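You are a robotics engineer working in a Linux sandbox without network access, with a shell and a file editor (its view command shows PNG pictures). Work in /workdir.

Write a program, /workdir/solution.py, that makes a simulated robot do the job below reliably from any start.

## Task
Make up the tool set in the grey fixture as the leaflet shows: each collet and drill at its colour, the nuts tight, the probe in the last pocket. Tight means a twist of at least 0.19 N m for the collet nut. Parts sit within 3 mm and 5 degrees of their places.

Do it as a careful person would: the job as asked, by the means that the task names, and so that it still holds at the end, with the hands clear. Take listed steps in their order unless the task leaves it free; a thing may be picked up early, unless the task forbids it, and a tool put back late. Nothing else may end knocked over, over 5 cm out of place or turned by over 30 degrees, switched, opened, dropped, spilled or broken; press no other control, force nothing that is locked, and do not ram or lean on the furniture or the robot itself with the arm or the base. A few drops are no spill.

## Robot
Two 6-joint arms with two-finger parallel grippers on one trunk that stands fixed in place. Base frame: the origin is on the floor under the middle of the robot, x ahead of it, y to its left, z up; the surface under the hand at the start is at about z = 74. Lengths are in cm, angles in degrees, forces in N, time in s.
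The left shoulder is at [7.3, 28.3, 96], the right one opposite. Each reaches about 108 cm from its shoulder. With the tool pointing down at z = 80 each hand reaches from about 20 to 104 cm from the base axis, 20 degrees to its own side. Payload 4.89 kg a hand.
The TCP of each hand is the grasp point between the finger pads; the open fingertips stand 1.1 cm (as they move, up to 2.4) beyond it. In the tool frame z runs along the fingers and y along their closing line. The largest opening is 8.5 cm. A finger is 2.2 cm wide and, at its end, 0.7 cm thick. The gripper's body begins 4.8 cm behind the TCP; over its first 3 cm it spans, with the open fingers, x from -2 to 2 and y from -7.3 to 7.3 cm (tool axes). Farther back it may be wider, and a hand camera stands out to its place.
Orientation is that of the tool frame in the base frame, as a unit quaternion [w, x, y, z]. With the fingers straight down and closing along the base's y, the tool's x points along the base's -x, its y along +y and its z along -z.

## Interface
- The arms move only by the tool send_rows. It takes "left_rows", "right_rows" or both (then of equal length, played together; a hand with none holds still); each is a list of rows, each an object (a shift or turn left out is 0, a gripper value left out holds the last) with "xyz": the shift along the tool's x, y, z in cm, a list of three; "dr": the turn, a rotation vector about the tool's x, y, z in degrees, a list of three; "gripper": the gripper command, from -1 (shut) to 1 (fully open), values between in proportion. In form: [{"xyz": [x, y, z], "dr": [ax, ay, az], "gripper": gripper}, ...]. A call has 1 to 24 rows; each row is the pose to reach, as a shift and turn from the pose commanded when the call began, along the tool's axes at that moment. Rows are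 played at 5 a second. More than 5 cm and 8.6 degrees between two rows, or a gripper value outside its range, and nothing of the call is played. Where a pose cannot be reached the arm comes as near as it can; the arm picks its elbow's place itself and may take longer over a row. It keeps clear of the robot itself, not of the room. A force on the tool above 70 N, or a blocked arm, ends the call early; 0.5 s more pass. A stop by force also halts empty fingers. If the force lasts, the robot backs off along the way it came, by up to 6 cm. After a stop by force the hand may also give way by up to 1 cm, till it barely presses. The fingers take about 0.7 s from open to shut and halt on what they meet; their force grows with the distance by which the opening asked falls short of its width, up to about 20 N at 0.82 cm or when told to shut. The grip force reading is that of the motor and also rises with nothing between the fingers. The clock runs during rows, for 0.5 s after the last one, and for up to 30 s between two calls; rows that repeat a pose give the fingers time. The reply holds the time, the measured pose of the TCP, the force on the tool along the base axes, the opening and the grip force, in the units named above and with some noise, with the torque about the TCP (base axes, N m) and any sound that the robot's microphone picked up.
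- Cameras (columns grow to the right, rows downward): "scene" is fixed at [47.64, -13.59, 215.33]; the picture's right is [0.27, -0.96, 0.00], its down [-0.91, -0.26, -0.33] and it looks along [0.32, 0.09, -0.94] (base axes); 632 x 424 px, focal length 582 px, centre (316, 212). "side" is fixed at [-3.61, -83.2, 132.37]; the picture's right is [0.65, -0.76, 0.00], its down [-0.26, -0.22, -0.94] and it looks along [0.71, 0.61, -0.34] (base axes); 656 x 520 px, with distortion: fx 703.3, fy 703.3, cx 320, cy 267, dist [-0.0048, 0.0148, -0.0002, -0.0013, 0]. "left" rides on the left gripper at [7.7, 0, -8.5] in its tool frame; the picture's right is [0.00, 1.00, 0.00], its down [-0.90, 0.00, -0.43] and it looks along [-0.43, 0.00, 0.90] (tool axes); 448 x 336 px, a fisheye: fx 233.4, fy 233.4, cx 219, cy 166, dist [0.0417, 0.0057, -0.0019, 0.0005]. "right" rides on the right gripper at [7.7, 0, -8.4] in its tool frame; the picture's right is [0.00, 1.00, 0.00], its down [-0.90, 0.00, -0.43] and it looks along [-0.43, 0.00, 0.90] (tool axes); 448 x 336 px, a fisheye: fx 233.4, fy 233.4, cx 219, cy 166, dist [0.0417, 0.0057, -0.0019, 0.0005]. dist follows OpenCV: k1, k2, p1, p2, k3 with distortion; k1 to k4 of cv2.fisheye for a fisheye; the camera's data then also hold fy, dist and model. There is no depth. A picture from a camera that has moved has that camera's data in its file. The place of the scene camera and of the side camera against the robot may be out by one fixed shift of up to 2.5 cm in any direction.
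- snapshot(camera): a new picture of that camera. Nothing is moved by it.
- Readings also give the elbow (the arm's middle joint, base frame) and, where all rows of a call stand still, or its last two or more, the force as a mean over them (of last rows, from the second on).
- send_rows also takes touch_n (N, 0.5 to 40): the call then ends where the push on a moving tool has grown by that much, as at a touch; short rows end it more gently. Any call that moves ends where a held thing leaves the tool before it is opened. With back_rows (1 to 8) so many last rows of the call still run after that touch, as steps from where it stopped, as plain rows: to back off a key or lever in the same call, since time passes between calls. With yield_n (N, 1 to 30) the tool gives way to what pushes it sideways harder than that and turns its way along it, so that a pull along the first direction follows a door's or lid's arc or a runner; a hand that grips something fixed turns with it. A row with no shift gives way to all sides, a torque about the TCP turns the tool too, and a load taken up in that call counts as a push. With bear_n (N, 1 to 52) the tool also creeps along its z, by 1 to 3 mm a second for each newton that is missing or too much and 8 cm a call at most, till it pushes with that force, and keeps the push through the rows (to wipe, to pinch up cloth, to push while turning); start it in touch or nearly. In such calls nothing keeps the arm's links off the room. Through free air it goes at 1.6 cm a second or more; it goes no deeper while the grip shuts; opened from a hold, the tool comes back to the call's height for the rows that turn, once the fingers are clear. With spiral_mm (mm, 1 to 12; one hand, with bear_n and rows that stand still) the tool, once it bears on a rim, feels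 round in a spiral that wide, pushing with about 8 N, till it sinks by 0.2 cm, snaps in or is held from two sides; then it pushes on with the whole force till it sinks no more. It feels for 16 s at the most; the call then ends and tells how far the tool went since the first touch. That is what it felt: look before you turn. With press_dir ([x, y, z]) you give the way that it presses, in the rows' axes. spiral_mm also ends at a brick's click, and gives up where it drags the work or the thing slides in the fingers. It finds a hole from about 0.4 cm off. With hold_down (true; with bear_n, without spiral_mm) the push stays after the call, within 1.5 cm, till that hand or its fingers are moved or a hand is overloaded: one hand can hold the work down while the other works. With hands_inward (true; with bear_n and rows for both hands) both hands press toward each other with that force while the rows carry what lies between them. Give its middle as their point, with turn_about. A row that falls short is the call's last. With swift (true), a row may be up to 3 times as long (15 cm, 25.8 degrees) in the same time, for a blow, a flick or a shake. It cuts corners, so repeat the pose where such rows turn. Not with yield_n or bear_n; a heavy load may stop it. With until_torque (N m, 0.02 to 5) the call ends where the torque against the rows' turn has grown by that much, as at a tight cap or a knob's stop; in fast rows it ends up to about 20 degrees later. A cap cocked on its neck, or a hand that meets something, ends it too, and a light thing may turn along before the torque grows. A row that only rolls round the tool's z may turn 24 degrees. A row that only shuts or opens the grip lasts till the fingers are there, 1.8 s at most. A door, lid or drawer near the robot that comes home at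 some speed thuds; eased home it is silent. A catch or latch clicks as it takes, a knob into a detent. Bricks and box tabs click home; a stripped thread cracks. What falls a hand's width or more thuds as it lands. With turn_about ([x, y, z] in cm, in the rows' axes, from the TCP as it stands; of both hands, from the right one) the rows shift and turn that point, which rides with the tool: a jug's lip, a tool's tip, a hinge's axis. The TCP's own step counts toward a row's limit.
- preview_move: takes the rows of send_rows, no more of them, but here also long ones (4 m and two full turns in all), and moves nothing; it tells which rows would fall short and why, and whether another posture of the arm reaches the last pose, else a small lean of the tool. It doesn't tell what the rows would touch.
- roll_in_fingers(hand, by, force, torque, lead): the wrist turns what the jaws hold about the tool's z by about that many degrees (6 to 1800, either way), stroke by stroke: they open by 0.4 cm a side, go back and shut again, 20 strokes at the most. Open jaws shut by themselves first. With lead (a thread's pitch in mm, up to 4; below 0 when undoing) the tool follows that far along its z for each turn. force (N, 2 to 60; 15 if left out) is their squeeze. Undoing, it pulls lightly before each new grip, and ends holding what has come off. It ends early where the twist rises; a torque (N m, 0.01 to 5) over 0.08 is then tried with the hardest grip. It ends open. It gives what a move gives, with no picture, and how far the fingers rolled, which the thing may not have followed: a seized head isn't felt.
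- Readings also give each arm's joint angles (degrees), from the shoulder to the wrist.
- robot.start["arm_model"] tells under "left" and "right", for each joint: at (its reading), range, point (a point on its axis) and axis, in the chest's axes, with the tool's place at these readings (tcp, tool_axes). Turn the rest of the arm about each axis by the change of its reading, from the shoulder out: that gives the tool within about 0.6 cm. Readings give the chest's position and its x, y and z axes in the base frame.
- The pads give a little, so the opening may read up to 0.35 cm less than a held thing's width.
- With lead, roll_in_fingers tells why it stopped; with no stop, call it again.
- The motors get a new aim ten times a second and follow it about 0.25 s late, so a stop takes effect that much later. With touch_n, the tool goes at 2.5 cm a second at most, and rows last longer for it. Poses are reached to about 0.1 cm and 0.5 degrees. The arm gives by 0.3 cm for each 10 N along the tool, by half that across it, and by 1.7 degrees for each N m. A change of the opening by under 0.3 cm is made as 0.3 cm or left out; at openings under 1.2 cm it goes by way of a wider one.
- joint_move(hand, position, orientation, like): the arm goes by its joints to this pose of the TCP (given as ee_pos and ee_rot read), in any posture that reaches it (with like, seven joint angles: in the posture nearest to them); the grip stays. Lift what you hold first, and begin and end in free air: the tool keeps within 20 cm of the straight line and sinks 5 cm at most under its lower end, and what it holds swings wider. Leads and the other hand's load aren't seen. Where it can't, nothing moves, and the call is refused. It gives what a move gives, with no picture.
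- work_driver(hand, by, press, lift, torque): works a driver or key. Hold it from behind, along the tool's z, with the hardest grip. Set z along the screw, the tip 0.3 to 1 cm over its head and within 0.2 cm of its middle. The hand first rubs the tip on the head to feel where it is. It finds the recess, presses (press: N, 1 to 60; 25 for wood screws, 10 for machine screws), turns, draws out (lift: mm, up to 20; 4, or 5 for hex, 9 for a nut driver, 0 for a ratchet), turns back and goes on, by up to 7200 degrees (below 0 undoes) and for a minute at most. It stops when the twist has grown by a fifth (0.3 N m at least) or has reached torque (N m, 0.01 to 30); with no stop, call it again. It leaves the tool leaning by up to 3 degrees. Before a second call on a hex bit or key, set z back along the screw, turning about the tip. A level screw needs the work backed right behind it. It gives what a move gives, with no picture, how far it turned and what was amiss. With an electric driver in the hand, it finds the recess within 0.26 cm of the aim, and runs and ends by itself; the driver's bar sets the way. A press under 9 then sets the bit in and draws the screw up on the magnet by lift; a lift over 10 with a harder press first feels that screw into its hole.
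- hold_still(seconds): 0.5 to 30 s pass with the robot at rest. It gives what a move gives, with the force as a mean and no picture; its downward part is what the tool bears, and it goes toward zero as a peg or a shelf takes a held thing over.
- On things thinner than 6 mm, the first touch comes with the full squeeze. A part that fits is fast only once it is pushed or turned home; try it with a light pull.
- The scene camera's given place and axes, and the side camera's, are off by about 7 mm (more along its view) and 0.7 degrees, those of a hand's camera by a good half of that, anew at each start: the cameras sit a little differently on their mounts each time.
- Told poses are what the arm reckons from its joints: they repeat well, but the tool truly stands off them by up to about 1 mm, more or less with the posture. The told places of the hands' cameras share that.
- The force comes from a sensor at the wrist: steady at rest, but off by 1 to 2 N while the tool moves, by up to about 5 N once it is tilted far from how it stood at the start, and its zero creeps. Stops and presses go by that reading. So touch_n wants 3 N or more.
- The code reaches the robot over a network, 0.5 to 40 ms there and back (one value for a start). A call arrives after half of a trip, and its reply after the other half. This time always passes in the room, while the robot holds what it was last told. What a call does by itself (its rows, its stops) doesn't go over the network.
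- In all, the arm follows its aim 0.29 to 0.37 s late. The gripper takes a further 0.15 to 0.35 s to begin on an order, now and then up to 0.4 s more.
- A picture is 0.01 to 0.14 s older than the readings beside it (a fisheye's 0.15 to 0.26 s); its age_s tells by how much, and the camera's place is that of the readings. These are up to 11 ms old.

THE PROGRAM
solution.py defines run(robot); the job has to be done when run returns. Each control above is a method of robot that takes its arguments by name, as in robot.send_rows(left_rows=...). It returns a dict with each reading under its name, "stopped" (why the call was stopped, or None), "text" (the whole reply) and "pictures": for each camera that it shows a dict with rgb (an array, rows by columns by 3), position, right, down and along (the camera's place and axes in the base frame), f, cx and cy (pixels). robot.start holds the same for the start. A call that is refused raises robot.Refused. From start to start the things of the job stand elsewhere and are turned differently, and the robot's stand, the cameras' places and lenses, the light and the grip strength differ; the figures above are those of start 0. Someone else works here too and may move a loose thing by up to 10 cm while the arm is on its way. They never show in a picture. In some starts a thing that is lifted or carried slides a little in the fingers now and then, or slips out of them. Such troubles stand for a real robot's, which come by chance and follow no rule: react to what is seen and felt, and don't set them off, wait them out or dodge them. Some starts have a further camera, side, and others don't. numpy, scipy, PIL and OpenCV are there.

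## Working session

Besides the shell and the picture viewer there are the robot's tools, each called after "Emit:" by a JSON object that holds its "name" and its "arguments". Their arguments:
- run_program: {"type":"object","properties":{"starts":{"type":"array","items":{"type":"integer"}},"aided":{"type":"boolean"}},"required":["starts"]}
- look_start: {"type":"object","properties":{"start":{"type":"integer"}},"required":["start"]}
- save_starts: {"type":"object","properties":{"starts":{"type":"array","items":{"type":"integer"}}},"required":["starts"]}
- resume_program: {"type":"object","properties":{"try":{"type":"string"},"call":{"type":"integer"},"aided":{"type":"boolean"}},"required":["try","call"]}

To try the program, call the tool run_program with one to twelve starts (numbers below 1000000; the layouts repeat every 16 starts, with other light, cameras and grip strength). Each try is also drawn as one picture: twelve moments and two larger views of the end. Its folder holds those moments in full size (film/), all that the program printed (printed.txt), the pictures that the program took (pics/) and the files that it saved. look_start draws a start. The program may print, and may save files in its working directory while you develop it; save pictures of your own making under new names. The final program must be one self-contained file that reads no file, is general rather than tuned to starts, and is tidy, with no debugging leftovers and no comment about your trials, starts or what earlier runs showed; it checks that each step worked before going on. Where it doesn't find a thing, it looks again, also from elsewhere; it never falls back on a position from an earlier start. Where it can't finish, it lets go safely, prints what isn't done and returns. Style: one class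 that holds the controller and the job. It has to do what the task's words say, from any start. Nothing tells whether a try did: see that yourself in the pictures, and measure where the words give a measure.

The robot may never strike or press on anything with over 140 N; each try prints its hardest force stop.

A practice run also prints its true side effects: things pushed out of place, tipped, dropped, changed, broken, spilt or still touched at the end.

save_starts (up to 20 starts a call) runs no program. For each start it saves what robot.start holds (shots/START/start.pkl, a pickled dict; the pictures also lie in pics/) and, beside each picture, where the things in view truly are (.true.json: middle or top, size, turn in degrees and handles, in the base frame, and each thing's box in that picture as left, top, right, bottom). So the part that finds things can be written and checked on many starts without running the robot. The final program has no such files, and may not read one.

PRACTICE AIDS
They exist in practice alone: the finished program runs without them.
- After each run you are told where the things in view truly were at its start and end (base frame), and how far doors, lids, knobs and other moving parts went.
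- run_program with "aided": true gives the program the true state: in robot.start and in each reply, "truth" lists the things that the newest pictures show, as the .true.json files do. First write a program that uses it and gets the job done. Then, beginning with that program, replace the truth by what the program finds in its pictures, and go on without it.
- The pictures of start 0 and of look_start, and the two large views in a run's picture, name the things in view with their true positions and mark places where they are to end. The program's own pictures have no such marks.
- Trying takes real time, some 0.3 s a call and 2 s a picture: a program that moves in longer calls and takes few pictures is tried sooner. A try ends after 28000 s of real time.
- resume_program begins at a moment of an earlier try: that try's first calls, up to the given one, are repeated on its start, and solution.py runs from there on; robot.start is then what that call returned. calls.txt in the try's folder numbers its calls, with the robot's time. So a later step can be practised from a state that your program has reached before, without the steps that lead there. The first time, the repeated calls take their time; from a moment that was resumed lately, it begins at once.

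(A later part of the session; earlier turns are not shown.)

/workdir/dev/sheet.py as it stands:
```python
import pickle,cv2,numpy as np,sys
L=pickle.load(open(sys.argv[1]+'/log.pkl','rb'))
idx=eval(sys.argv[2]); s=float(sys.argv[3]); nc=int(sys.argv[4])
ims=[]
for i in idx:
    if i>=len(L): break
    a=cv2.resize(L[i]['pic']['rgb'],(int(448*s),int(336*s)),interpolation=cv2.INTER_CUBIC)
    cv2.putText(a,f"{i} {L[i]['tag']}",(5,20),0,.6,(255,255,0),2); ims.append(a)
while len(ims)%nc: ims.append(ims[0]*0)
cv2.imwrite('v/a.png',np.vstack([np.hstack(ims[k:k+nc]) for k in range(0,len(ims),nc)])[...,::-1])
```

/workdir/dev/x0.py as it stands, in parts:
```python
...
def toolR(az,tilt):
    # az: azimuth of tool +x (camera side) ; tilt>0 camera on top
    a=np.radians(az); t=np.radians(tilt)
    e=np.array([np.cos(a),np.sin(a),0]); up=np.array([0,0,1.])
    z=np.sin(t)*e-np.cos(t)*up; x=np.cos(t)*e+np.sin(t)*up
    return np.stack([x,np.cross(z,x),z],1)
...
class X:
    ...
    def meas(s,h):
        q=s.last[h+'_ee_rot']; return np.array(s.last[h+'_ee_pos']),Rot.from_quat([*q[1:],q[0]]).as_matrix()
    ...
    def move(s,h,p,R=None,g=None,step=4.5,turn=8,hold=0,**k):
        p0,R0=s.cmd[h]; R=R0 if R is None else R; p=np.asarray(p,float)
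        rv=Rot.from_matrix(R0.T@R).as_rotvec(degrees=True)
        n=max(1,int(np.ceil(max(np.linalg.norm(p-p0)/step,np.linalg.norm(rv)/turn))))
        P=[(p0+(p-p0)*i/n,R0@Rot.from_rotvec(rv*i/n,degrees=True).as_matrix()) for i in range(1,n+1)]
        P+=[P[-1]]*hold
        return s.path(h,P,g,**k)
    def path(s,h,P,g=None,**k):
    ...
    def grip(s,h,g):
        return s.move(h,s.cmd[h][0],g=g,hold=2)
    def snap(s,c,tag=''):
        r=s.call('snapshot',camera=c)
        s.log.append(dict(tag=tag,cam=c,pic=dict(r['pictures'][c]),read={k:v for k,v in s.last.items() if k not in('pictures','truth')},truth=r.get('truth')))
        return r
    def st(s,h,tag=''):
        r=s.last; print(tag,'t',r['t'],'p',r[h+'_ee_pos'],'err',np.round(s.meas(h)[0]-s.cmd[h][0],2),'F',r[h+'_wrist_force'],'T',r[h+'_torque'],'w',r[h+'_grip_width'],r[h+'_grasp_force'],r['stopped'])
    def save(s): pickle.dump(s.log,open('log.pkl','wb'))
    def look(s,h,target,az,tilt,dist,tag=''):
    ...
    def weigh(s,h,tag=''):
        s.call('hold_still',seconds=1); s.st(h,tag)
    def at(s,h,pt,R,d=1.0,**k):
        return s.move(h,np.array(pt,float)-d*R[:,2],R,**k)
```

Emit:
{"name": "run_program", "arguments": {"starts": [0]}}

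```text
start 0: the program ran to its end; ended at 102 s after 69 calls; force stops 0; side effects: none; picture: runs/007_start0/film.png
truly, at the start (base frame, cm): collet holder middle [106.5, 30.6, 76.2], turned 78.0 degrees; red-topped collet middle [77.4, 5.5, 76.2], turned -90.0 degrees; red-banded drill middle [77.5, -13.3, 79.0], turned -92.0 degrees; collet holder middle [94.4, 23.9, 76.3], turned -75.0 degrees; blue-topped collet middle [81.7, 19.1, 75.7], turned -152.0 degrees; blue-banded drill middle [77.0, -23.3, 79.2], turned -92.0 degrees; collet holder middle [87.5, 41.2, 76.2], turned -91.0 degrees; green-topped collet middle [72.5, -1.9, 75.1], turned -97.0 degrees; green-banded drill middle [77.7, -8.3, 79.5], turned -92.0 degrees; collet holder middle [88.2, -27.1, 76.2], turned -1.0 degrees; yellow-topped collet middle [83.4, 4.8, 75.7], turned 6.0 degrees; yellow-banded drill middle [77.3, -18.3, 79.7], turned -92.0 degrees; setting probe middle [103.5, -37.5, 76.1], turned 57.0 degrees; collet nut middle [68.1, 13.6, 75.1], turned 124.0 degrees; collet nut middle [68.0, 3.1, 75.1], turned -85.0 degrees; collet nut middle [70.0, -9.2, 75.1], turned -86.0 degrees
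truly, at the end (base frame, cm): collet holder middle [106.5, 30.6, 76.2], turned 78.0 degrees; red-topped collet middle [77.4, 5.5, 76.2], turned -90.0 degrees; red-banded drill middle [77.5, -13.3, 79.0], turned -92.0 degrees; collet holder middle [94.4, 23.9, 76.3], turned -75.0 degrees; blue-topped collet middle [81.7, 19.1, 75.7], turned -152.0 degrees; blue-banded drill middle [77.0, -23.3, 79.2], turned -92.0 degrees; collet holder middle [90.0, 13.0, 81.0], turned -90.0 degrees; green-topped collet middle [72.5, -1.9, 75.1], turned -97.0 degrees; green-banded drill middle [77.7, -8.3, 79.5], turned -92.0 degrees; collet holder middle [88.2, -27.1, 76.2], turned -1.0 degrees; yellow-topped collet middle [83.4, 4.8, 75.7], turned 6.0 degrees; yellow-banded drill middle [77.3, -18.3, 79.7], turned -92.0 degrees; setting probe middle [103.5, -37.5, 76.1], turned 57.0 degrees; collet nut middle [68.1, 13.6, 75.1], turned 124.0 degrees; collet nut middle [68.0, 3.1, 75.1], turned -85.0 degrees; collet nut middle [70.0, -9.2, 75.1], turned -86.0 degrees
```

```bash
cd /workdir; d=$(ls -d runs/* | tail -1); grep -v "^  dt" $d/out.txt; tail -1 $d/calls.txt; python3 dev/sheet.py $d "range(16)" 1 4
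```

```text
empty t 7.8 p [87.52, 39.06, 86.98] err [ 0.02 -0.04 -0.02] F [-0.2, 0.0, -0.1] T [-0.02, -0.02, -0.01] w 6.52 0.1 None
down t 12.3 p [87.56, 39.06, 77.22] err [ 0.06 -0.04  0.02] F [-0.2, 0.2, 0.2] T [-0.04, -0.02, 0.01] w 6.52 0.1 None
grip t 14.2 p [87.55, 39.06, 77.22] err [ 0.05 -0.04  0.02] F [-0.5, 0.2, 0.0] T [-0.01, -0.06, 0.01] w 4.56 19.4 None
lifted t 17.2 p [87.53, 40.98, 81.02] err [ 0.03 -0.02  0.02] F [-0.2, 0.3, -5.2] T [-0.09, -0.03, 0.0] w 4.56 19.4 None
moved t 23.1 p [85.07, 49.97, 80.98] err [ 0.07 -0.03 -0.02] F [0.1, 0.0, -4.8] T [0.0, 0.06, -0.01] w 4.56 20.3 None
down t 25.4 p [85.07, 49.98, 77.22] err [ 0.07 -0.02  0.22] F [-0.7, 0.0, 0.1] T [-0.01, -0.02, 0.01] w 4.56 19.5 None
empty t 30.7 p [85.0, 49.96, 87.0] err [ 0.   -0.04  0.  ] F [0.2, 0.2, -1.6] T [-0.04, 0.04, -0.04] w 6.52 0.1 None
empty t 34.0 p [84.33, 50.04, 86.74] err [0.04 0.04 0.03] F [0.4, -1.5, -2.0] T [0.13, -0.19, 0.18] w 6.52 0.1 None
down t 38.6 p [83.93, 50.02, 77.13] err [0.05 0.02 0.01] F [0.1, -1.3, -1.9] T [0.1, -0.21, 0.16] w 6.52 0.1 None
grip t 40.9 p [83.93, 50.01, 77.14] err [0.05 0.01 0.02] F [0.0, -1.5, -1.9] T [0.12, -0.23, 0.16] w 4.6 20.0 None
lifted t 44.1 p [84.31, 50.02, 86.72] err [0.02 0.02 0.01] F [-0.1, -1.5, -7.2] T [0.12, -0.2, 0.16] w 4.6 20.1 None
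upright t 54.4 p [79.51, 25.48, 95.72] err [0.05 0.03 0.01] F [0.3, 0.6, -5.1] T [-0.1, 0.01, -0.06] w 4.6 19.9 None
above t 58.3 p [89.31, 13.65, 93.98] err [0.01 0.06 0.06] F [0.2, 0.3, -5.3] T [-0.08, -0.03, -0.03] w 4.6 20.4 None
STOP stopped in row 3 (left hand): the force on the tool changed by as much as was asked; the commanded pose now lies on the row's line, as far along as the tool got
down t 64.6 p [89.29, 13.6, 85.01] err [-0.05 -0.03  0.02] F [0.7, -0.6, -3.4] T [-0.12, 0.0, -0.04] w 4.6 20.1 None
open t 68.7 p [89.3, 13.57, 84.91] err [-0.04 -0.06 -0.08] F [0.3, 0.3, -0.6] T [-0.08, -0.04, -0.03] w 6.56 0.0 None
top t 72.5 p [87.19, 14.6, 92.04] err [ 0.01 -0.03 -0.05] F [0.6, 0.5, 0.5] T [-0.04, 0.11, -0.04] w 6.56 0.1 None
top t 75.1 p [82.84, 17.15, 91.93] err [ 0.06 -0.02 -0.06] F [0.6, -0.6, -1.8] T [-0.08, -0.17, 0.02] w 6.56 0.2 None
around t 80.6 p [89.43, 13.43, 86.79] err [ 0.   -0.05 -0.07] F [0.3, 0.1, 0.4] T [-0.01, 0.06, -0.02] w 5.55 0.2 None
grip t 84.0 p [89.44, 13.45, 86.87] err [ 0.01 -0.03  0.01] F [0.8, 0.3, 2.7] T [-0.01, 0.1, -0.04] w 3.16 20.3 None
az -45 t 84.9 p [89.43, 13.44, 86.86] err [-0.04 -0.09  0.1 ] F [1.0, 0.2, 4.8] T [-0.01, 0.07, 0.01] w 3.16 20.0 None
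az -50 t 85.8 p [89.44, 13.43, 86.85] err [-0.08 -0.14  0.09] F [0.4, -0.2, 4.6] T [-0.01, 0.12, 0.0] w 3.16 18.9 None
az -55 t 86.6 p [89.53, 13.54, 86.86] err [-0.04 -0.07  0.1 ] F [0.4, 0.2, 4.1] T [-0.02, 0.08, 0.0] w 3.16 19.6 None
az -60 t 87.5 p [89.58, 13.52, 86.86] err [-0.05 -0.13  0.1 ] F [-0.5, 0.7, 5.0] T [-0.04, 0.1, -0.01] w 3.16 19.7 None
az -65 t 88.4 p [89.57, 13.58, 86.86] err [-0.11 -0.1   0.1 ] F [-1.1, -0.4, 4.6] T [-0.06, 0.1, -0.02] w 3.16 20.0 None
az -70 t 89.3 p [89.69, 13.61, 86.85] err [-0.05 -0.09  0.09] F [-0.5, 0.5, 4.0] T [-0.07, 0.02, 0.01] w 3.16 19.8 None
az -75 t 90.2 p [89.71, 13.62, 86.85] err [-0.1  -0.1   0.09] F [0.0, 0.5, 4.8] T [-0.04, 0.02, 0.03] w 3.16 19.2 None
az -80 t 91.0 p [89.78, 13.64, 86.84] err [-0.09 -0.09  0.08] F [1.9, 1.7, 5.0] T [-0.12, -0.03, -0.01] w 3.16 19.7 None
az -85 t 92.2 p [89.83, 13.63, 86.8] err [-0.11 -0.11  0.04] F [1.6, -0.5, 3.4] T [-0.1, -0.11, -0.04] w 3.16 20.3 None
az -90 t 93.1 p [89.95, 13.71, 86.43] err [-0.05 -0.04 -0.33] F [3.3, 1.8, 0.4] T [-0.12, -0.12, 0.06] w 3.16 19.6 None
az -95 t 94.0 p [90.06, 13.68, 86.49] err [-0.   -0.06 -0.27] F [4.7, 1.4, 0.4] T [-0.12, -0.24, 0.21] w 3.16 19.2 None
az -100 t 94.8 p [90.09, 13.62, 86.49] err [-0.04 -0.11 -0.27] F [4.6, 1.0, 0.5] T [-0.17, -0.22, 0.13] w 3.12 19.6 None
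top t 101.7 p [87.13, 14.61, 92.06] err [-0.05 -0.02 -0.03] F [0.6, 0.2, -0.1] T [-0.03, 0.09, -0.03] w 6.48 0.1 None
69 101.7 s snapshot
```

View /workdir/v/a.png

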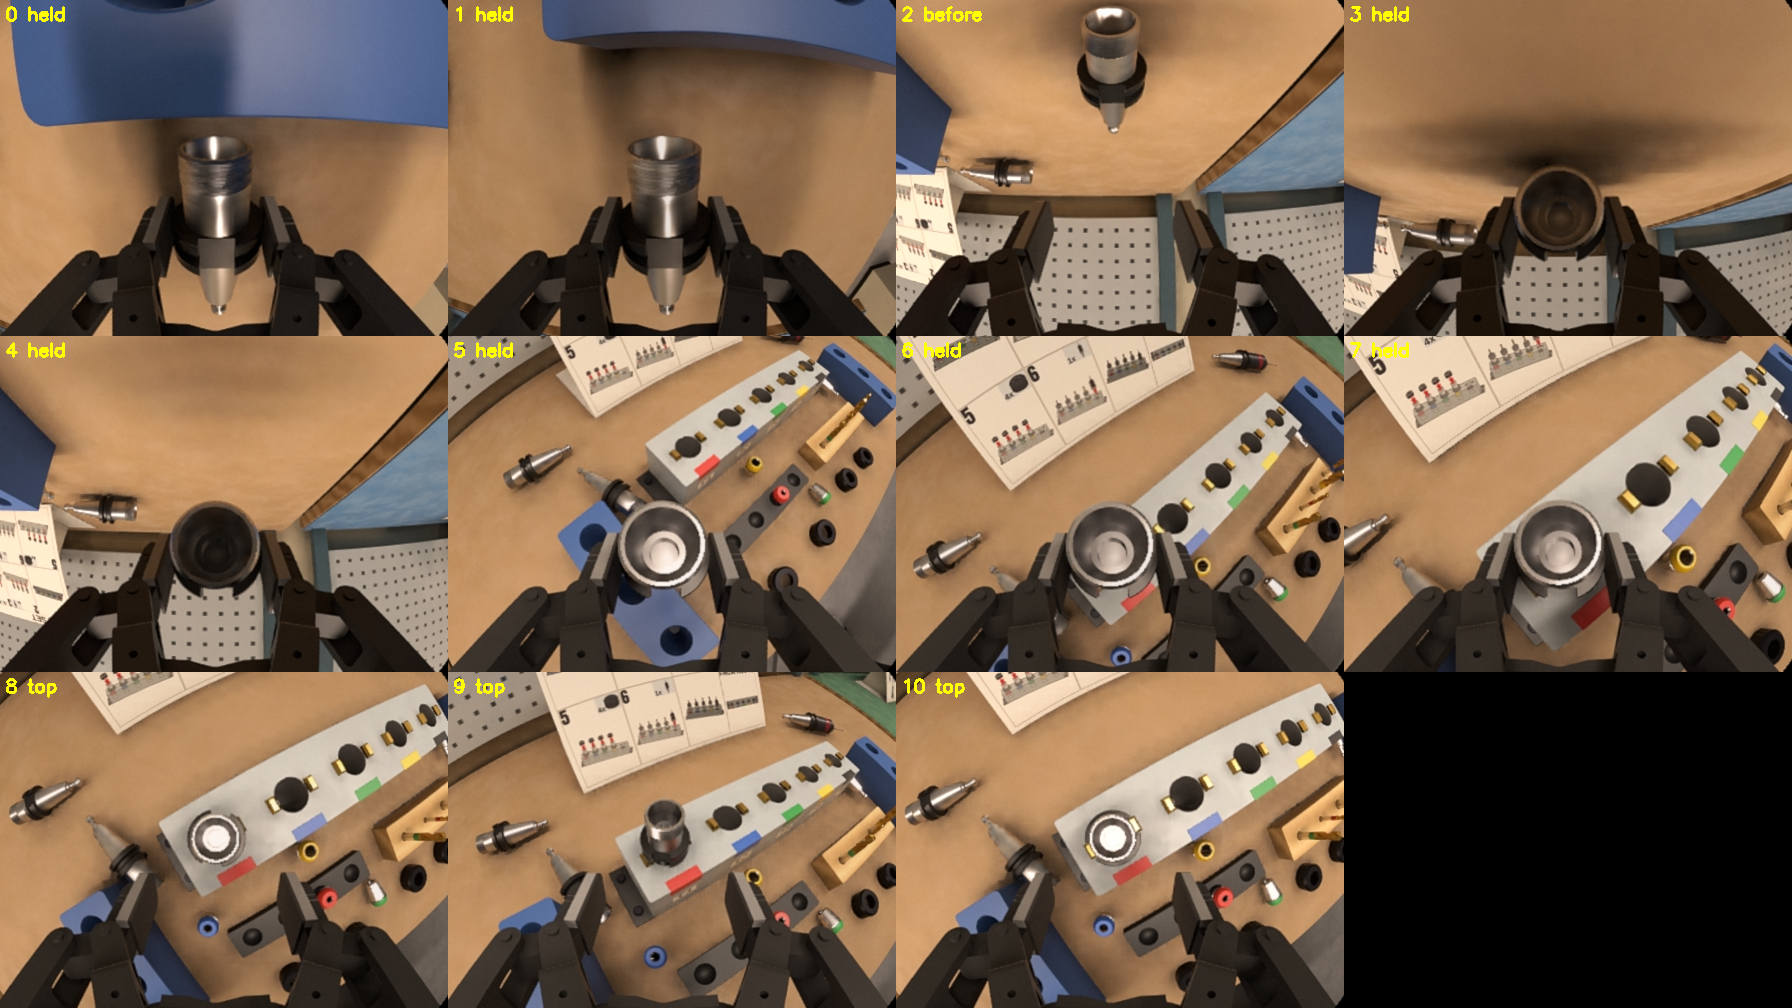

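```bash
cd /workdir; cat dev/x0.py > solution.py; cat >> solution.py <<'E'
def run(robot):
    import sys
    sys.stdout=open('out.txt','w')
    class W:
        def __getattr__(s,n): return getattr(robot,n)
    w=W(); w.start=robot.hold_still(seconds=.5)
    x=X(w); L='left'
    def tr(n):
        r=x.snap(L,n); print([ (t['name'],t['centre'],t['yaw'],t['tilt']) for t in r['truth'] if abs(t['centre'][0]-90)<2 and abs(t['centre'][1]-13)<2])
    R=toolR(-40,35)
    x.at(L,[77.4,5.5,86],R,g=4.2); x.weigh(L,'empty'); x.snap(L,'before')
    x.at(L,[77.4,5.5,77.3],R,d=1.7,touch_n=5); x.st(L,'down'); x.grip(L,0); x.st(L,'grip'); x.snap(L,'held')
    x.at(L,[77.4,5.5,93],R,d=1.7); x.at(L,[90,13,91],R,d=1.7); x.weigh(L,'above'); x.snap(L,'held')
    x.at(L,[90,13,87],R,d=1.7,touch_n=5); x.weigh(L,'down'); tr('in')
    x.grip(L,4.2); x.at(L,[90,13,93],R); tr('released')
    x.look(L,[90,13,87],-40,60,17,'collet')
    x.at(L,[80,0,95],R)
    R=toolR(-50,40)
    x.at(L,[77.5,-13.3,90],R,g=2.2); x.weigh(L,'empty'); x.snap(L,'before')
    x.at(L,[77.5,-13.3,81],R,d=1.3,touch_n=5); x.st(L,'down'); x.grip(L,0); x.st(L,'grip'); x.snap(L,'held')
    x.at(L,[77.5,-13.3,97],R,d=1.3); x.snap(L,'held'); x.at(L,[90,13,97],R,d=1.3); x.at(L,[90,13,95],R,d=1.3); x.weigh(L,'above'); x.snap(L,'held')
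    x.at(L,[90,13,89],R,d=1.3,touch_n=4); x.weigh(L,'down'); tr('in')
    x.save()
E
```

```text
(no output)
```

Emit:
{"name": "resume_program", "arguments": {"try": "007_start0", "call": 69, "aided": true}}

```text
start 0: the program ran to its end; ended at 146 s after 36 calls; force stops 0; side effects: tool drill0 is still touched; picture: runs/008_start0/film.png
truly, at the start (base frame, cm): collet holder middle [106.5, 30.6, 76.2], turned 78.0 degrees; red-topped collet middle [77.4, 5.5, 76.2], turned -90.0 degrees; red-banded drill middle [77.5, -13.3, 79.0], turned -92.0 degrees; collet holder middle [94.4, 23.9, 76.3], turned -75.0 degrees; blue-topped collet middle [81.7, 19.1, 75.7], turned -152.0 degrees; blue-banded drill middle [77.0, -23.3, 79.2], turned -92.0 degrees; collet holder middle [87.5, 41.2, 76.2], turned -91.0 degrees; green-topped collet middle [72.5, -1.9, 75.1], turned -97.0 degrees; green-banded drill middle [77.7, -8.3, 79.5], turned -92.0 degrees; collet holder middle [88.2, -27.1, 76.2], turned -1.0 degrees; yellow-topped collet middle [83.4, 4.8, 75.7], turned 6.0 degrees; yellow-banded drill middle [77.3, -18.3, 79.7], turned -92.0 degrees; setting probe middle [103.5, -37.5, 76.1], turned 57.0 degrees; collet nut middle [68.1, 13.6, 75.1], turned 124.0 degrees; collet nut middle [68.0, 3.1, 75.1], turned -85.0 degrees; collet nut middle [70.0, -9.2, 75.1], turned -86.0 degrees
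truly, at the end (base frame, cm): collet holder middle [106.5, 30.6, 76.2], turned 78.0 degrees; red-topped collet middle [90.0, 13.0, 86.6], turned -85.0 degrees; red-banded drill middle [89.9, 13.1, 88.0], turned -90.0 degrees; collet holder middle [94.4, 23.9, 76.3], turned -75.0 degrees; blue-topped collet middle [81.7, 19.1, 75.7], turned -152.0 degrees; blue-banded drill middle [77.2, -23.2, 79.2], turned -92.0 degrees; collet holder middle [90.0, 13.0, 81.0], turned -90.0 degrees; green-topped collet middle [72.5, -1.9, 75.1], turned -97.0 degrees; green-banded drill middle [77.7, -8.2, 79.5], turned -93.0 degrees; collet holder middle [88.2, -27.1, 76.2], turned -1.0 degrees; yellow-topped collet middle [83.4, 4.8, 75.7], turned 6.0 degrees; yellow-banded drill middle [77.3, -18.2, 79.7], turned -91.0 degrees; setting probe middle [103.5, -37.5, 76.1], turned 57.0 degrees; collet nut middle [68.1, 13.6, 75.1], turned 124.0 degrees; collet nut middle [68.0, 3.1, 75.1], turned -85.0 degrees; collet nut middle [70.0, -9.2, 75.1], turned -86.0 degrees
```

```bash
cd /workdir; d=$(ls -d runs/* | tail -1); grep -v "^  dt" $d/out.txt; tail -1 $d/calls.txt; python3 dev/sheet.py $d "range(16)" 1 4
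```

```text
empty t 105.8 p [76.95, 5.84, 86.77] err [-0.01 -0.03 -0.05] F [0.9, 0.4, -0.3] T [-0.06, 0.09, -0.08] w 4.2 0.0 None
down t 109.7 p [76.68, 6.06, 78.65] err [ 0.03 -0.07 -0.04] F [0.7, 0.4, 0.3] T [-0.05, 0.09, -0.06] w 4.2 0.1 None
grip t 111.6 p [76.68, 6.07, 78.65] err [ 0.03 -0.06 -0.04] F [0.4, 0.1, 0.5] T [-0.05, 0.05, -0.05] w 2.44 19.8 None
above t 116.1 p [89.24, 13.61, 92.34] err [-0.01 -0.02 -0.05] F [0.5, 0.2, -1.3] T [-0.07, 0.03, -0.04] w 2.44 19.9 None
STOP stopped in row 1 (left hand): the force on the tool changed by as much as was asked; the commanded pose now lies on the row's line, as far along as the tool got
down t 119.7 p [89.31, 13.6, 89.79] err [0. 0. 0.] F [0.3, 0.4, 0.3] T [-0.06, 0.09, -0.05] w 2.44 19.5 None
[('red-topped collet', [90.0, 13.0, 87.4], -89.0, 0), ('collet holder', [90.0, 13.0, 81.0], -90.0, 0)]
[('red-topped collet', [90.0, 13.0, 86.5], -86.0, 0), ('collet holder', [90.0, 13.0, 81.0], -90.0, 0)]
collet t 124.9 p [85.25, 16.96, 90.16] err [-0.02 -0.01  0.05] F [0.3, -0.2, -1.4] T [-0.15, -0.14, 0.01] w 4.16 0.1 None
empty t 129.6 p [77.06, -12.83, 90.85] err [-0.03 -0.02  0.08] F [0.6, 1.0, 0.2] T [-0.11, 0.07, -0.1] w 2.16 0.1 None
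STOP stopped in row 2 (left hand): the force on the tool changed by as much as was asked; the commanded pose now lies on the row's line, as far along as the tool got
down t 133.9 p [76.95, -12.67, 82.59] err [0. 0. 0.] F [1.7, 0.3, -0.6] T [-0.11, 0.05, -0.13] w 2.16 0.5 stopped in row 2 (left hand): the force on the tool changed by as much as was asked; the commanded pose now lies on the row's line, as far along as the tool got
grip t 135.8 p [76.95, -12.69, 82.62] err [ 0.   -0.02  0.03] F [0.7, -0.8, 0.8] T [-0.1, 0.13, -0.18] w 0.6 18.4 None
above t 141.8 p [89.48, 13.65, 95.92] err [ 0.02  0.01 -0.08] F [0.6, 0.0, -0.4] T [-0.06, 0.05, -0.05] w 0.6 18.6 None
STOP stopped in row 2 (left hand): the force on the tool changed by as much as was asked; the commanded pose now lies on the row's line, as far along as the tool got
down t 146.1 p [89.5, 13.58, 91.46] err [-0.01  0.    0.  ] F [0.9, 0.1, 0.4] T [-0.07, 0.05, -0.06] w 0.6 18.8 None
[('red-topped collet', [90.0, 13.0, 86.6], -85.0, 2), ('red-banded drill', [89.9, 13.1, 88.0], -90.0, 2), ('collet holder', [90.0, 13.0, 81.0], -90.0, 0)]
105 146.1 s snapshot
```

View /workdir/v/a.png

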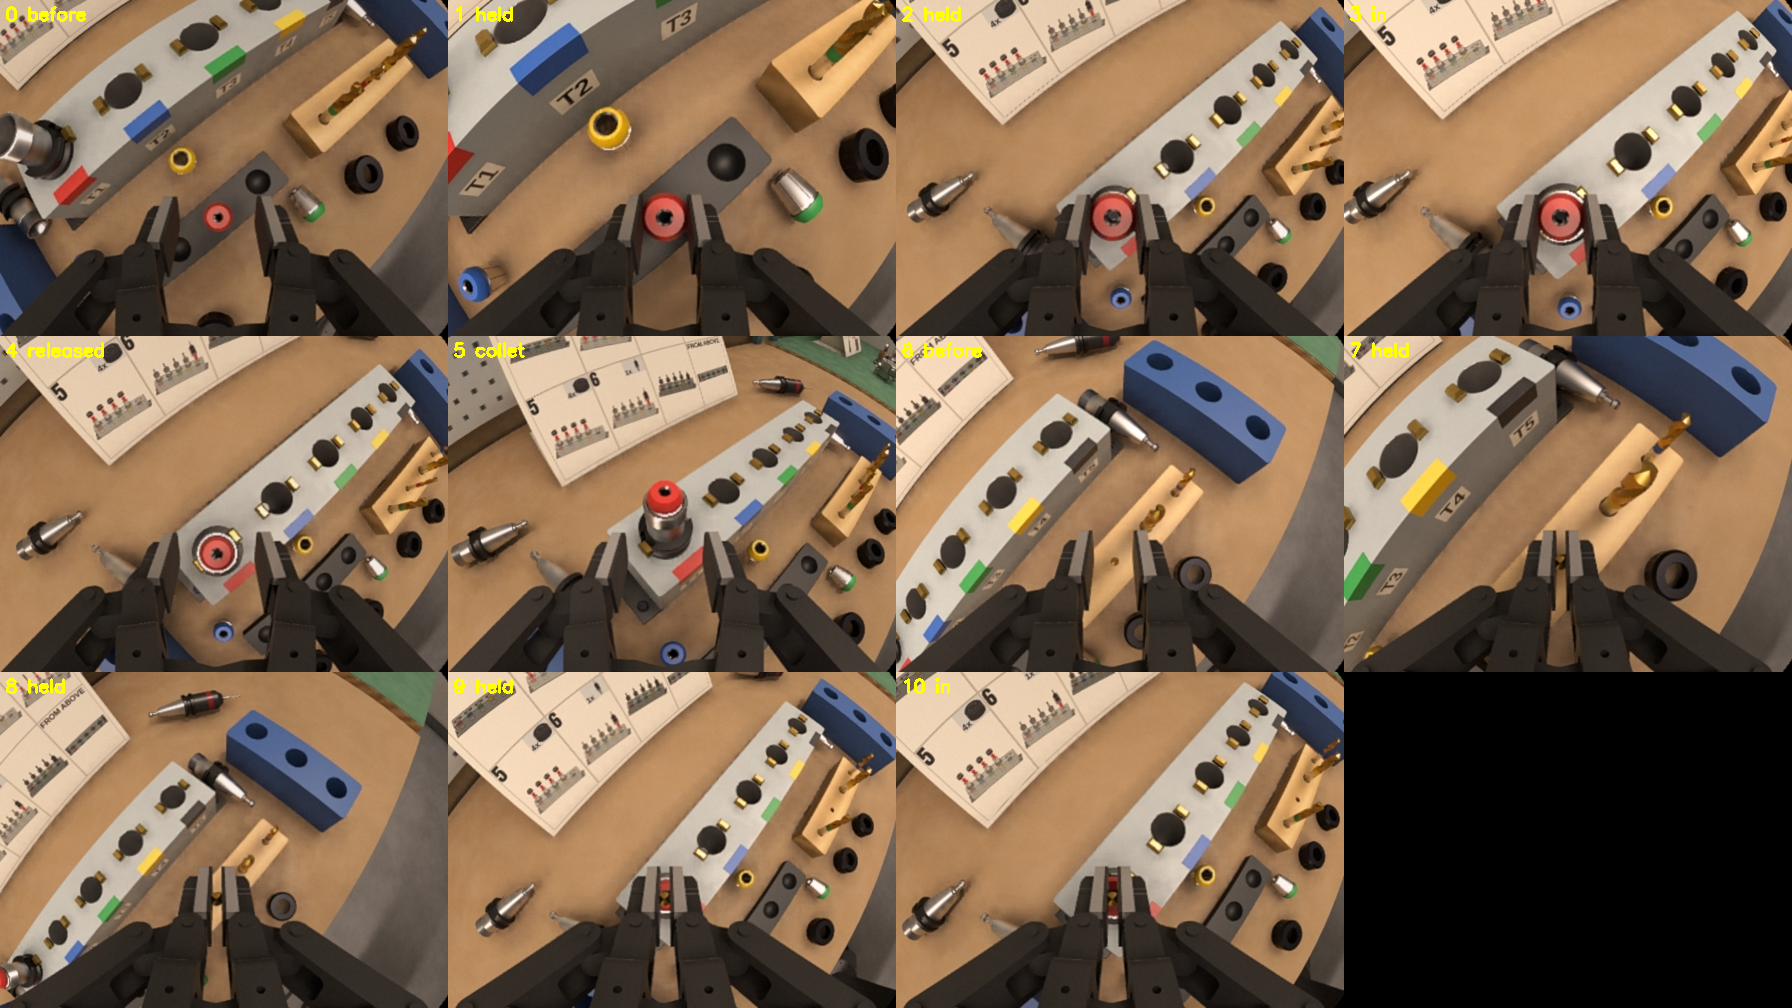

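```bash
cd /workdir; cat dev/x0.py > solution.py; cat >> solution.py <<'E'
def run(robot):
    import sys
    sys.stdout=open('out.txt','w')
    class W:
        def __getattr__(s,n): return getattr(robot,n)
    w=W(); w.start=robot.hold_still(seconds=.5)
    x=X(w); L='left'
    def tr(n):
        r=x.snap(L,n); print([ (t['name'][-6:],t['centre'],t['yaw'],t['tilt']) for t in r['truth'] if abs(t['centre'][0]-90)<2 and abs(t['centre'][1]-13)<2])
    x.grip(L,3); x.move(L,x.cmd[L][0]+[0,0,6]); tr('drill')
    x.look(L,[90,13,89],-40,65,19,'drill')
    R=toolR(-25,35)
    x.at(L,[75,13,98],R,g=6); x.at(L,[68.1,13.6,84],R); x.snap(L,'before')
    x.at(L,[68.1,13.6,75.5],R,d=1.5,touch_n=5); x.st(L,'down'); x.grip(L,0); x.st(L,'grip'); x.snap(L,'held')
    x.at(L,[68.1,13.6,97],R,d=1.5); x.at(L,[90,13,97],R,d=1.5); x.weigh(L,'above'); x.snap(L,'held')
    x.at(L,[90,13,86],R,d=1.5,touch_n=4); x.weigh(L,'down'); tr('in')
    z=x.meas(L)[0][2]+1.5*R[2,2]-.1
    for k in range(16):
        x.path(L,[(np.array([90,13,z])-1.5*toolR(a,35)[:,2],toolR(a,35)) for a in np.linspace(-25,-85,9)[1:]])
        x.st(L,f'stroke {k} {z:.2f}'); print('   ',[l for l in x.last['text'].split('\n') if 'sound' in l or 'heard' in l or 'micro' in l])
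        x.grip(L,5.4)
        if k%2: tr('nut')
        z-=.025
        x.path(L,[(np.array([90,13,z+.1])-1.5*toolR(a,35)[:,2],toolR(a,35)) for a in np.linspace(-85,-25,9)[1:]]); x.st(L,'      back')
        x.grip(L,0)
    x.grip(L,6); x.move(L,x.cmd[L][0]+[0,0,9]); x.look(L,[90,13,89],-40,65,19,'nut')
    x.save()
E
```

```text
(no output)
```

Emit:
{"name": "resume_program", "arguments": {"try": "008_start0", "call": 105, "aided": true}}

```text
start 0: the program ran to its end; ended at 311 s after 97 calls; force stops 0; side effects: none; picture: runs/009_start0/film.png
truly, at the start (base frame, cm): collet holder middle [106.5, 30.6, 76.2], turned 78.0 degrees; red-topped collet middle [77.4, 5.5, 76.2], turned -90.0 degrees; red-banded drill middle [77.5, -13.3, 79.0], turned -92.0 degrees; collet holder middle [94.4, 23.9, 76.3], turned -75.0 degrees; blue-topped collet middle [81.7, 19.1, 75.7], turned -152.0 degrees; blue-banded drill middle [77.0, -23.3, 79.2], turned -92.0 degrees; collet holder middle [87.5, 41.2, 76.2], turned -91.0 degrees; green-topped collet middle [72.5, -1.9, 75.1], turned -97.0 degrees; green-banded drill middle [77.7, -8.3, 79.5], turned -92.0 degrees; collet holder middle [88.2, -27.1, 76.2], turned -1.0 degrees; yellow-topped collet middle [83.4, 4.8, 75.7], turned 6.0 degrees; yellow-banded drill middle [77.3, -18.3, 79.7], turned -92.0 degrees; setting probe middle [103.5, -37.5, 76.1], turned 57.0 degrees; collet nut middle [68.1, 13.6, 75.1], turned 124.0 degrees; collet nut middle [68.0, 3.1, 75.1], turned -85.0 degrees; collet nut middle [70.0, -9.2, 75.1], turned -86.0 degrees
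truly, at the end (base frame, cm): collet holder middle [106.5, 30.6, 76.2], turned 78.0 degrees; red-topped collet middle [90.0, 13.0, 86.5], turned -88.0 degrees; red-banded drill middle [90.0, 13.0, 88.0], turned -92.0 degrees; collet holder middle [94.4, 23.9, 76.3], turned -75.0 degrees; blue-topped collet middle [81.7, 19.1, 75.7], turned -152.0 degrees; blue-banded drill middle [77.2, -23.2, 79.2], turned -92.0 degrees; collet holder middle [90.0, 13.0, 81.0], turned -92.0 degrees; green-topped collet middle [72.5, -1.9, 75.1], turned -97.0 degrees; green-banded drill middle [77.7, -8.2, 79.5], turned -93.0 degrees; collet holder middle [88.2, -27.1, 76.2], turned -1.0 degrees; yellow-topped collet middle [83.4, 4.8, 75.7], turned 6.0 degrees; yellow-banded drill middle [77.3, -18.2, 79.7], turned -91.0 degrees; setting probe middle [103.5, -37.5, 76.1], turned 57.0 degrees; collet nut middle [90.0, 13.0, 87.4], turned -110.0 degrees; collet nut middle [68.0, 3.1, 75.1], turned -85.0 degrees; collet nut middle [70.0, -9.2, 75.1], turned -86.0 degrees
```

```bash
cd /workdir; d=$(ls -d runs/* | tail -1); grep -v "^  dt\|^    \[\]\|back" $d/out.txt | cut -c1-200; tail -1 $d/calls.txt; python3 dev/sheet.py $d "[0,1,2,3,4,5,13,14]" 1 4
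```

```text
[('collet', [90.0, 13.0, 86.5], -85.0, 0), (' drill', [90.0, 13.0, 88.0], -90.0, 0), ('holder', [90.0, 13.0, 81.0], -90.0, 0)]
drill t 152.9 p [84.04, 18.01, 93.06] err [-0.07  0.07 -0.05] F [0.2, -0.1, -1.9] T [-0.18, -0.21, 0.02] w 3.0 0.1 None
down t 160.0 p [67.28, 14.1, 76.68] err [-0.04  0.14 -0.05] F [0.4, -0.2, -0.3] T [-0.01, 0.02, 0.01] w 6.0 0.0 None
grip t 161.7 p [67.28, 14.08, 76.68] err [-0.04  0.12 -0.05] F [0.7, -0.7, -0.1] T [0.04, 0.06, 0.03] w 4.16 19.7 None
above t 166.7 p [89.15, 13.46, 98.23] err [-0.07  0.1   0.  ] F [0.4, -0.3, -2.0] T [-0.01, 0.0, 0.0] w 4.16 19.7 None
STOP stopped in row 3 (left hand): the force on the tool changed by as much as was asked; the commanded pose now lies on the row's line, as far along as the tool got
down t 172.8 p [89.14, 13.41, 89.32] err [0. 0. 0.] F [0.3, -0.2, 0.1] T [0.0, -0.02, 0.06] w 4.16 19.8 None
[('collet', [90.0, 13.0, 86.5], -86.0, 0), (' drill', [90.0, 13.0, 88.0], -90.0, 0), ('holder', [90.0, 13.0, 81.0], -90.0, 0), ('et nut', [90.0, 13.0, 87.8], 124.0, 0)]
stroke 0 87.99 t 175.1 p [89.94, 13.86, 89.31] err [0.01 0.   0.09] F [0.9, 2.2, 0.8] T [-0.17, -0.03, 0.02] w 4.16 20.0 None
stroke 1 87.97 t 183.2 p [89.92, 13.8, 89.37] err [-0.01 -0.06  0.18] F [2.4, 0.7, 3.7] T [-0.13, -0.04, 0.04] w 4.2 19.7 None
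[('collet', [90.0, 13.0, 86.5], -87.0, 0), (' drill', [90.0, 13.0, 88.0], -92.0, 0), ('holder', [90.0, 13.0, 81.0], -92.0, 0), ('et nut', [90.0, 13.0, 87.7], 4.0, 0)]
stroke 2 87.94 t 192.0 p [89.93, 13.84, 89.35] err [ 0.   -0.02  0.18] F [1.4, 1.0, 3.6] T [-0.13, -0.04, 0.02] w 4.12 19.4 None
stroke 3 87.92 t 200.0 p [89.93, 13.81, 89.29] err [ 0.   -0.05  0.15] F [1.6, 1.0, 2.8] T [-0.12, -0.01, 0.05] w 4.16 20.0 None
[('collet', [90.0, 13.0, 86.5], -87.0, 0), (' drill', [90.0, 13.0, 88.0], -92.0, 0), ('holder', [90.0, 13.0, 81.0], -92.0, 0), ('et nut', [90.0, 13.0, 87.7], -114.0, 0)]
stroke 4 87.89 t 208.1 p [89.94, 13.81, 89.26] err [ 0.01 -0.05  0.14] F [1.4, 1.4, 2.9] T [-0.13, 0.01, 0.03] w 4.2 19.7 None
stroke 5 87.87 t 216.6 p [89.92, 13.82, 89.25] err [-0.01 -0.04  0.16] F [0.5, 1.2, 2.8] T [-0.13, -0.05, 0.03] w 4.12 20.3 None
[('collet', [90.0, 13.0, 86.5], -87.0, 0), (' drill', [90.0, 13.0, 88.0], -92.0, 0), ('holder', [90.0, 13.0, 81.0], -92.0, 0), ('et nut', [90.0, 13.0, 87.6], 127.0, 0)]
stroke 6 87.84 t 225.2 p [89.95, 13.81, 89.16] err [ 0.02 -0.05  0.09] F [1.5, 0.8, 3.3] T [-0.08, 0.01, 0.04] w 4.16 20.2 None
stroke 7 87.82 t 233.3 p [89.92, 13.79, 89.21] err [-0.01 -0.07  0.17] F [1.3, 0.6, 3.5] T [-0.02, -0.03, 0.05] w 4.2 20.0 None
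[('collet', [90.0, 13.0, 86.5], -87.0, 0), (' drill', [90.0, 13.0, 88.0], -92.0, 0), ('holder', [90.0, 13.0, 81.0], -92.0, 0), ('et nut', [90.0, 13.0, 87.6], 7.0, 0)]
stroke 8 87.79 t 241.7 p [89.94, 13.79, 89.2] err [ 0.01 -0.07  0.18] F [-0.9, 1.1, 2.9] T [-0.1, -0.12, 0.01] w 4.12 20.0 None
stroke 9 87.77 t 249.8 p [89.93, 13.77, 89.13] err [ 0.   -0.09  0.14] F [1.7, 1.1, 2.8] T [-0.16, -0.03, 0.05] w 4.2 20.0 None
[('collet', [90.0, 13.0, 86.5], -87.0, 0), (' drill', [90.0, 13.0, 88.0], -92.0, 0), ('holder', [90.0, 13.0, 81.0], -92.0, 0), ('et nut', [90.0, 13.0, 87.5], -111.0, 0)]
stroke 10 87.74 t 258.4 p [89.91, 13.78, 89.11] err [-0.02 -0.08  0.14] F [0.2, 1.4, 2.3] T [-0.22, -0.05, 0.01] w 4.2 19.7 None
stroke 11 87.72 t 266.3 p [89.93, 13.72, 89.09] err [ 0.   -0.14  0.15] F [0.2, 0.3, 2.5] T [-0.15, -0.03, 0.01] w 4.12 19.6 None
[('collet', [90.0, 13.0, 86.5], -87.0, 0), (' drill', [90.0, 13.0, 88.0], -92.0, 0), ('holder', [90.0, 13.0, 81.0], -92.0, 0), ('et nut', [90.0, 13.0, 87.5], 129.0, 0)]
stroke 12 87.69 t 275.1 p [89.94, 13.77, 89.05] err [ 0.01 -0.09  0.13] F [0.7, 1.4, 2.6] T [-0.13, -0.05, 0.04] w 4.2 20.0 None
stroke 13 87.67 t 283.4 p [89.94, 13.78, 89.01] err [ 0.01 -0.08  0.12] F [1.6, 1.5, 2.5] T [-0.18, 0.0, 0.02] w 4.2 20.1 None
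[('collet', [90.0, 13.0, 86.5], -88.0, 0), (' drill', [90.0, 13.0, 88.0], -92.0, 0), ('holder', [90.0, 13.0, 81.0], -92.0, 0), ('et nut', [90.0, 13.0, 87.4], 10.0, 0)]
stroke 14 87.64 t 291.3 p [89.94, 13.77, 89.02] err [ 0.01 -0.09  0.15] F [1.4, 0.9, 2.8] T [-0.07, -0.05, 0.06] w 4.12 19.6 None
stroke 15 87.62 t 299.2 p [89.95, 13.72, 89.01] err [ 0.02 -0.14  0.17] F [1.3, -1.0, 2.2] T [-0.22, -0.06, 0.05] w 4.2 19.8 None
[('collet', [90.0, 13.0, 86.5], -88.0, 0), (' drill', [90.0, 13.0, 88.0], -92.0, 0), ('holder', [90.0, 13.0, 81.0], -92.0, 0), ('et nut', [90.0, 13.0, 87.4], -110.0, 0)]
nut t 311.1 p [84.22, 17.88, 93.14] err [ 0.11 -0.06  0.03] F [0.0, -0.4, -2.2] T [-0.17, -0.25, 0.05] w 6.04 0.1 None
202 311.1 s snapshot
```

View /workdir/v/a.png

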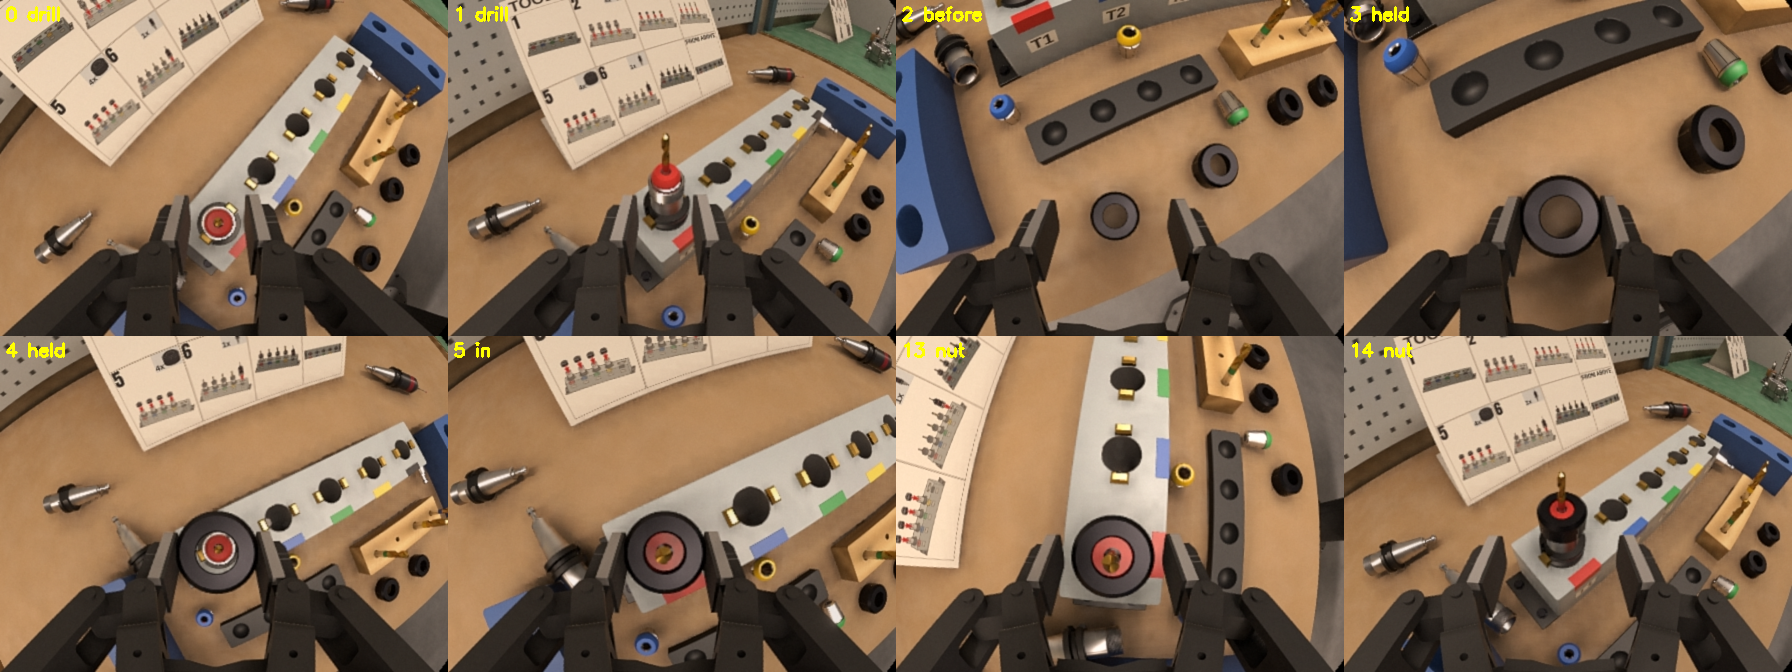

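```bash
cd /workdir; cat dev/x0.py > solution.py; cat >> solution.py <<'E'
def run(robot):
    import sys
    sys.stdout=open('out.txt','w')
    class W:
        def __getattr__(s,n): return getattr(robot,n)
    w=W(); w.start=robot.hold_still(seconds=.5)
    x=X(w); L='left'
    def tr(n):
        r=x.snap(L,n); print([ (t['name'][-6:],t['centre'],t['yaw'],t['tilt']) for t in r['truth'] if abs(t['centre'][0]-90)<2 and abs(t['centre'][1]-13)<2])
    R=toolR(-25,35); z=87.7
    x.at(L,[90,13,97],R,d=1.5); x.at(L,[90,13,z],R,d=1.5)
    P=lambda a:(np.array([90,13,z])-1.5*toolR(a,35)[:,2],toolR(a,35))
    x.weigh(L,'open -25'); x.path(L,[P(a) for a in np.linspace(-25,-85,9)[1:]]); x.weigh(L,'open -85'); x.path(L,[P(a) for a in np.linspace(-85,-25,9)[1:]])
    n=0
    for k in range(20):
        x.grip(L,0)
        r=x.path(L,[P(a) for a in np.linspace(-25,-85,9)[1:]],until_torque=.14)
        x.st(L,f'stroke {k} {z:.2f}')
        if r['stopped']:
            print(r['text'][:300],[k for k in r if 'left' not in k and 'right' not in k]); n+=1
            x.weigh(L,'held'); a0=np.degrees(np.arctan2(*x.meas(L)[1][1::-1,0])); print(a0)
            for a in a0-np.array([2,4,8,14,24]):
                x.path(L,[P(a)]); x.weigh(L,f'  more {a:.0f}')
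            tr('tight')
        x.grip(L,5.4); x.weigh(L,'open')
        z-=.025
        x.at(L,[90,13,z],R,d=1.5) if 0 else x.path(L,[P(a) for a in np.linspace(np.degrees(np.arctan2(*x.cmd[L][1][1::-1,0])),-25,12)[1:]])
        if n>=2: break
    x.grip(L,6); x.move(L,x.cmd[L][0]+[0,0,9]); x.look(L,[90,13,89],-40,65,19,'nut'); tr('end')
    x.save()
E
```

```text
(no output)
```

Emit:
{"name": "resume_program", "arguments": {"try": "009_start0", "call": 202, "aided": true}}

```text
start 0: the program crashed; ended at 348 s after 24 calls; force stops 0; side effects: tool nut0 is still touched; picture: runs/010_start0/film.png
truly, at the start (base frame, cm): collet holder middle [106.5, 30.6, 76.2], turned 78.0 degrees; red-topped collet middle [77.4, 5.5, 76.2], turned -90.0 degrees; red-banded drill middle [77.5, -13.3, 79.0], turned -92.0 degrees; collet holder middle [94.4, 23.9, 76.3], turned -75.0 degrees; blue-topped collet middle [81.7, 19.1, 75.7], turned -152.0 degrees; blue-banded drill middle [77.0, -23.3, 79.2], turned -92.0 degrees; collet holder middle [87.5, 41.2, 76.2], turned -91.0 degrees; green-topped collet middle [72.5, -1.9, 75.1], turned -97.0 degrees; green-banded drill middle [77.7, -8.3, 79.5], turned -92.0 degrees; collet holder middle [88.2, -27.1, 76.2], turned -1.0 degrees; yellow-topped collet middle [83.4, 4.8, 75.7], turned 6.0 degrees; yellow-banded drill middle [77.3, -18.3, 79.7], turned -92.0 degrees; setting probe middle [103.5, -37.5, 76.1], turned 57.0 degrees; collet nut middle [68.1, 13.6, 75.1], turned 124.0 degrees; collet nut middle [68.0, 3.1, 75.1], turned -85.0 degrees; collet nut middle [70.0, -9.2, 75.1], turned -86.0 degrees
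truly, at the end (base frame, cm): collet holder middle [106.5, 30.6, 76.2], turned 78.0 degrees; red-topped collet middle [90.0, 12.9, 86.6], turned -88.0 degrees; red-banded drill middle [90.0, 12.9, 88.0], turned -92.0 degrees; collet holder middle [94.4, 23.9, 76.3], turned -75.0 degrees; blue-topped collet middle [81.7, 19.1, 75.7], turned -152.0 degrees; blue-banded drill middle [77.2, -23.2, 79.2], turned -92.0 degrees; collet holder middle [90.0, 12.9, 81.0], turned -92.0 degrees; green-topped collet middle [72.5, -1.9, 75.1], turned -97.0 degrees; green-banded drill middle [77.7, -8.2, 79.5], turned -93.0 degrees; collet holder middle [88.2, -27.1, 76.2], turned -1.0 degrees; yellow-topped collet middle [83.4, 4.8, 75.7], turned 6.0 degrees; yellow-banded drill middle [77.3, -18.2, 79.7], turned -91.0 degrees; setting probe middle [103.5, -37.5, 76.1], turned 57.0 degrees; collet nut middle [90.0, 12.9, 87.3], turned 122.0 degrees; collet nut middle [68.0, 3.1, 75.1], turned -85.0 degrees; collet nut middle [70.0, -9.2, 75.1], turned -86.0 degrees
Traceback (most recent call last):
  File "solution.py", line 106, in run
    x.path(L,[P(a)]); x.weigh(L,f'  more {a:.0f}')
    ~~~~~~^^^^^^^^^^
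  File "solution.py", line 49, in path
    r=s.call('send_rows',**{h+'_rows':rows},**k)
  File "solution.py", line 32, in call
    t=time.time(); r=getattr(s.r,name)(**k)
                     ~~~~~~~~~~~~~~~~~^^^^^
Refused: row 1 steps farther than a row can; nothing moved
```

```bash
cd /workdir; d=$(ls -d runs/* | tail -1); grep -v "^  dt\|^    \[\]\|back\|^left_\|^right_" $d/out.txt | cut -c1-200 | sed 's/ p \[.*err/ err/'; tail -1 $d/calls.txt
```

```text
open -25 t 316.7 err [-0.01 -0.01  0.02] F [0.2, 0.1, -1.0] T [-0.06, -0.06, 0.01] w 6.04 0.0 None
open -85 t 320.5 err [-0.1   0.05  0.04] F [0.2, 1.4, -0.8] T [-0.24, 0.0, -0.02] w 6.04 0.0 None
stroke 0 87.70 t 326.8 err [-0.04 -0.02  0.03] F [3.7, 3.1, 0.3] T [-0.22, -0.13, 0.07] w 4.16 19.3 None
open t 330.0 err [-0.11 -0.03  0.01] F [0.3, 1.4, 0.1] T [-0.18, 0.04, -0.03] w 5.45 0.0 None
STOP stopped in row 8 (left hand): the torque grew by the amount asked; the commanded pose is now the measured one
stroke 1 87.67 t 336.9 err [0. 0. 0.] F [-1.4, 1.9, 1.0] T [-0.05, 0.0, -0.05] w 4.12 19.3 stopped in row 8 (left hand): the torque grew by the amount asked; the commanded pose
t: 336.9
held t 338.4 err [ 0.   -0.01  0.  ] F [-0.6, 1.6, 0.8] T [-0.06, 0.03, -0.07] w 4.12 19.7 None
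-79.76689080797627
  more -82 t 340.8 err [-0.02 -0.02 -0.  ] F [0.2, 0.0, 0.8] T [-0.23, 0.14, 0.03] w 4.12 19.5 None
  more -84 t 343.2 err [-0.01 -0.02 -0.01] F [0.8, 1.1, 0.1] T [-0.12, 0.08, 0.29] w 4.12 19.8 None
  more -88 t 345.6 err [-0.02 -0.04 -0.01] F [0.8, 1.3, 0.2] T [-0.19, 0.07, 0.32] w 4.12 19.2 None
  more -94 t 347.9 err [-0.01 -0.02 -0.  ] F [0.7, 1.7, -0.1] T [-0.24, 0.0, 0.4] w 4.12 19.9 None
225 347.9 s hold_still
```

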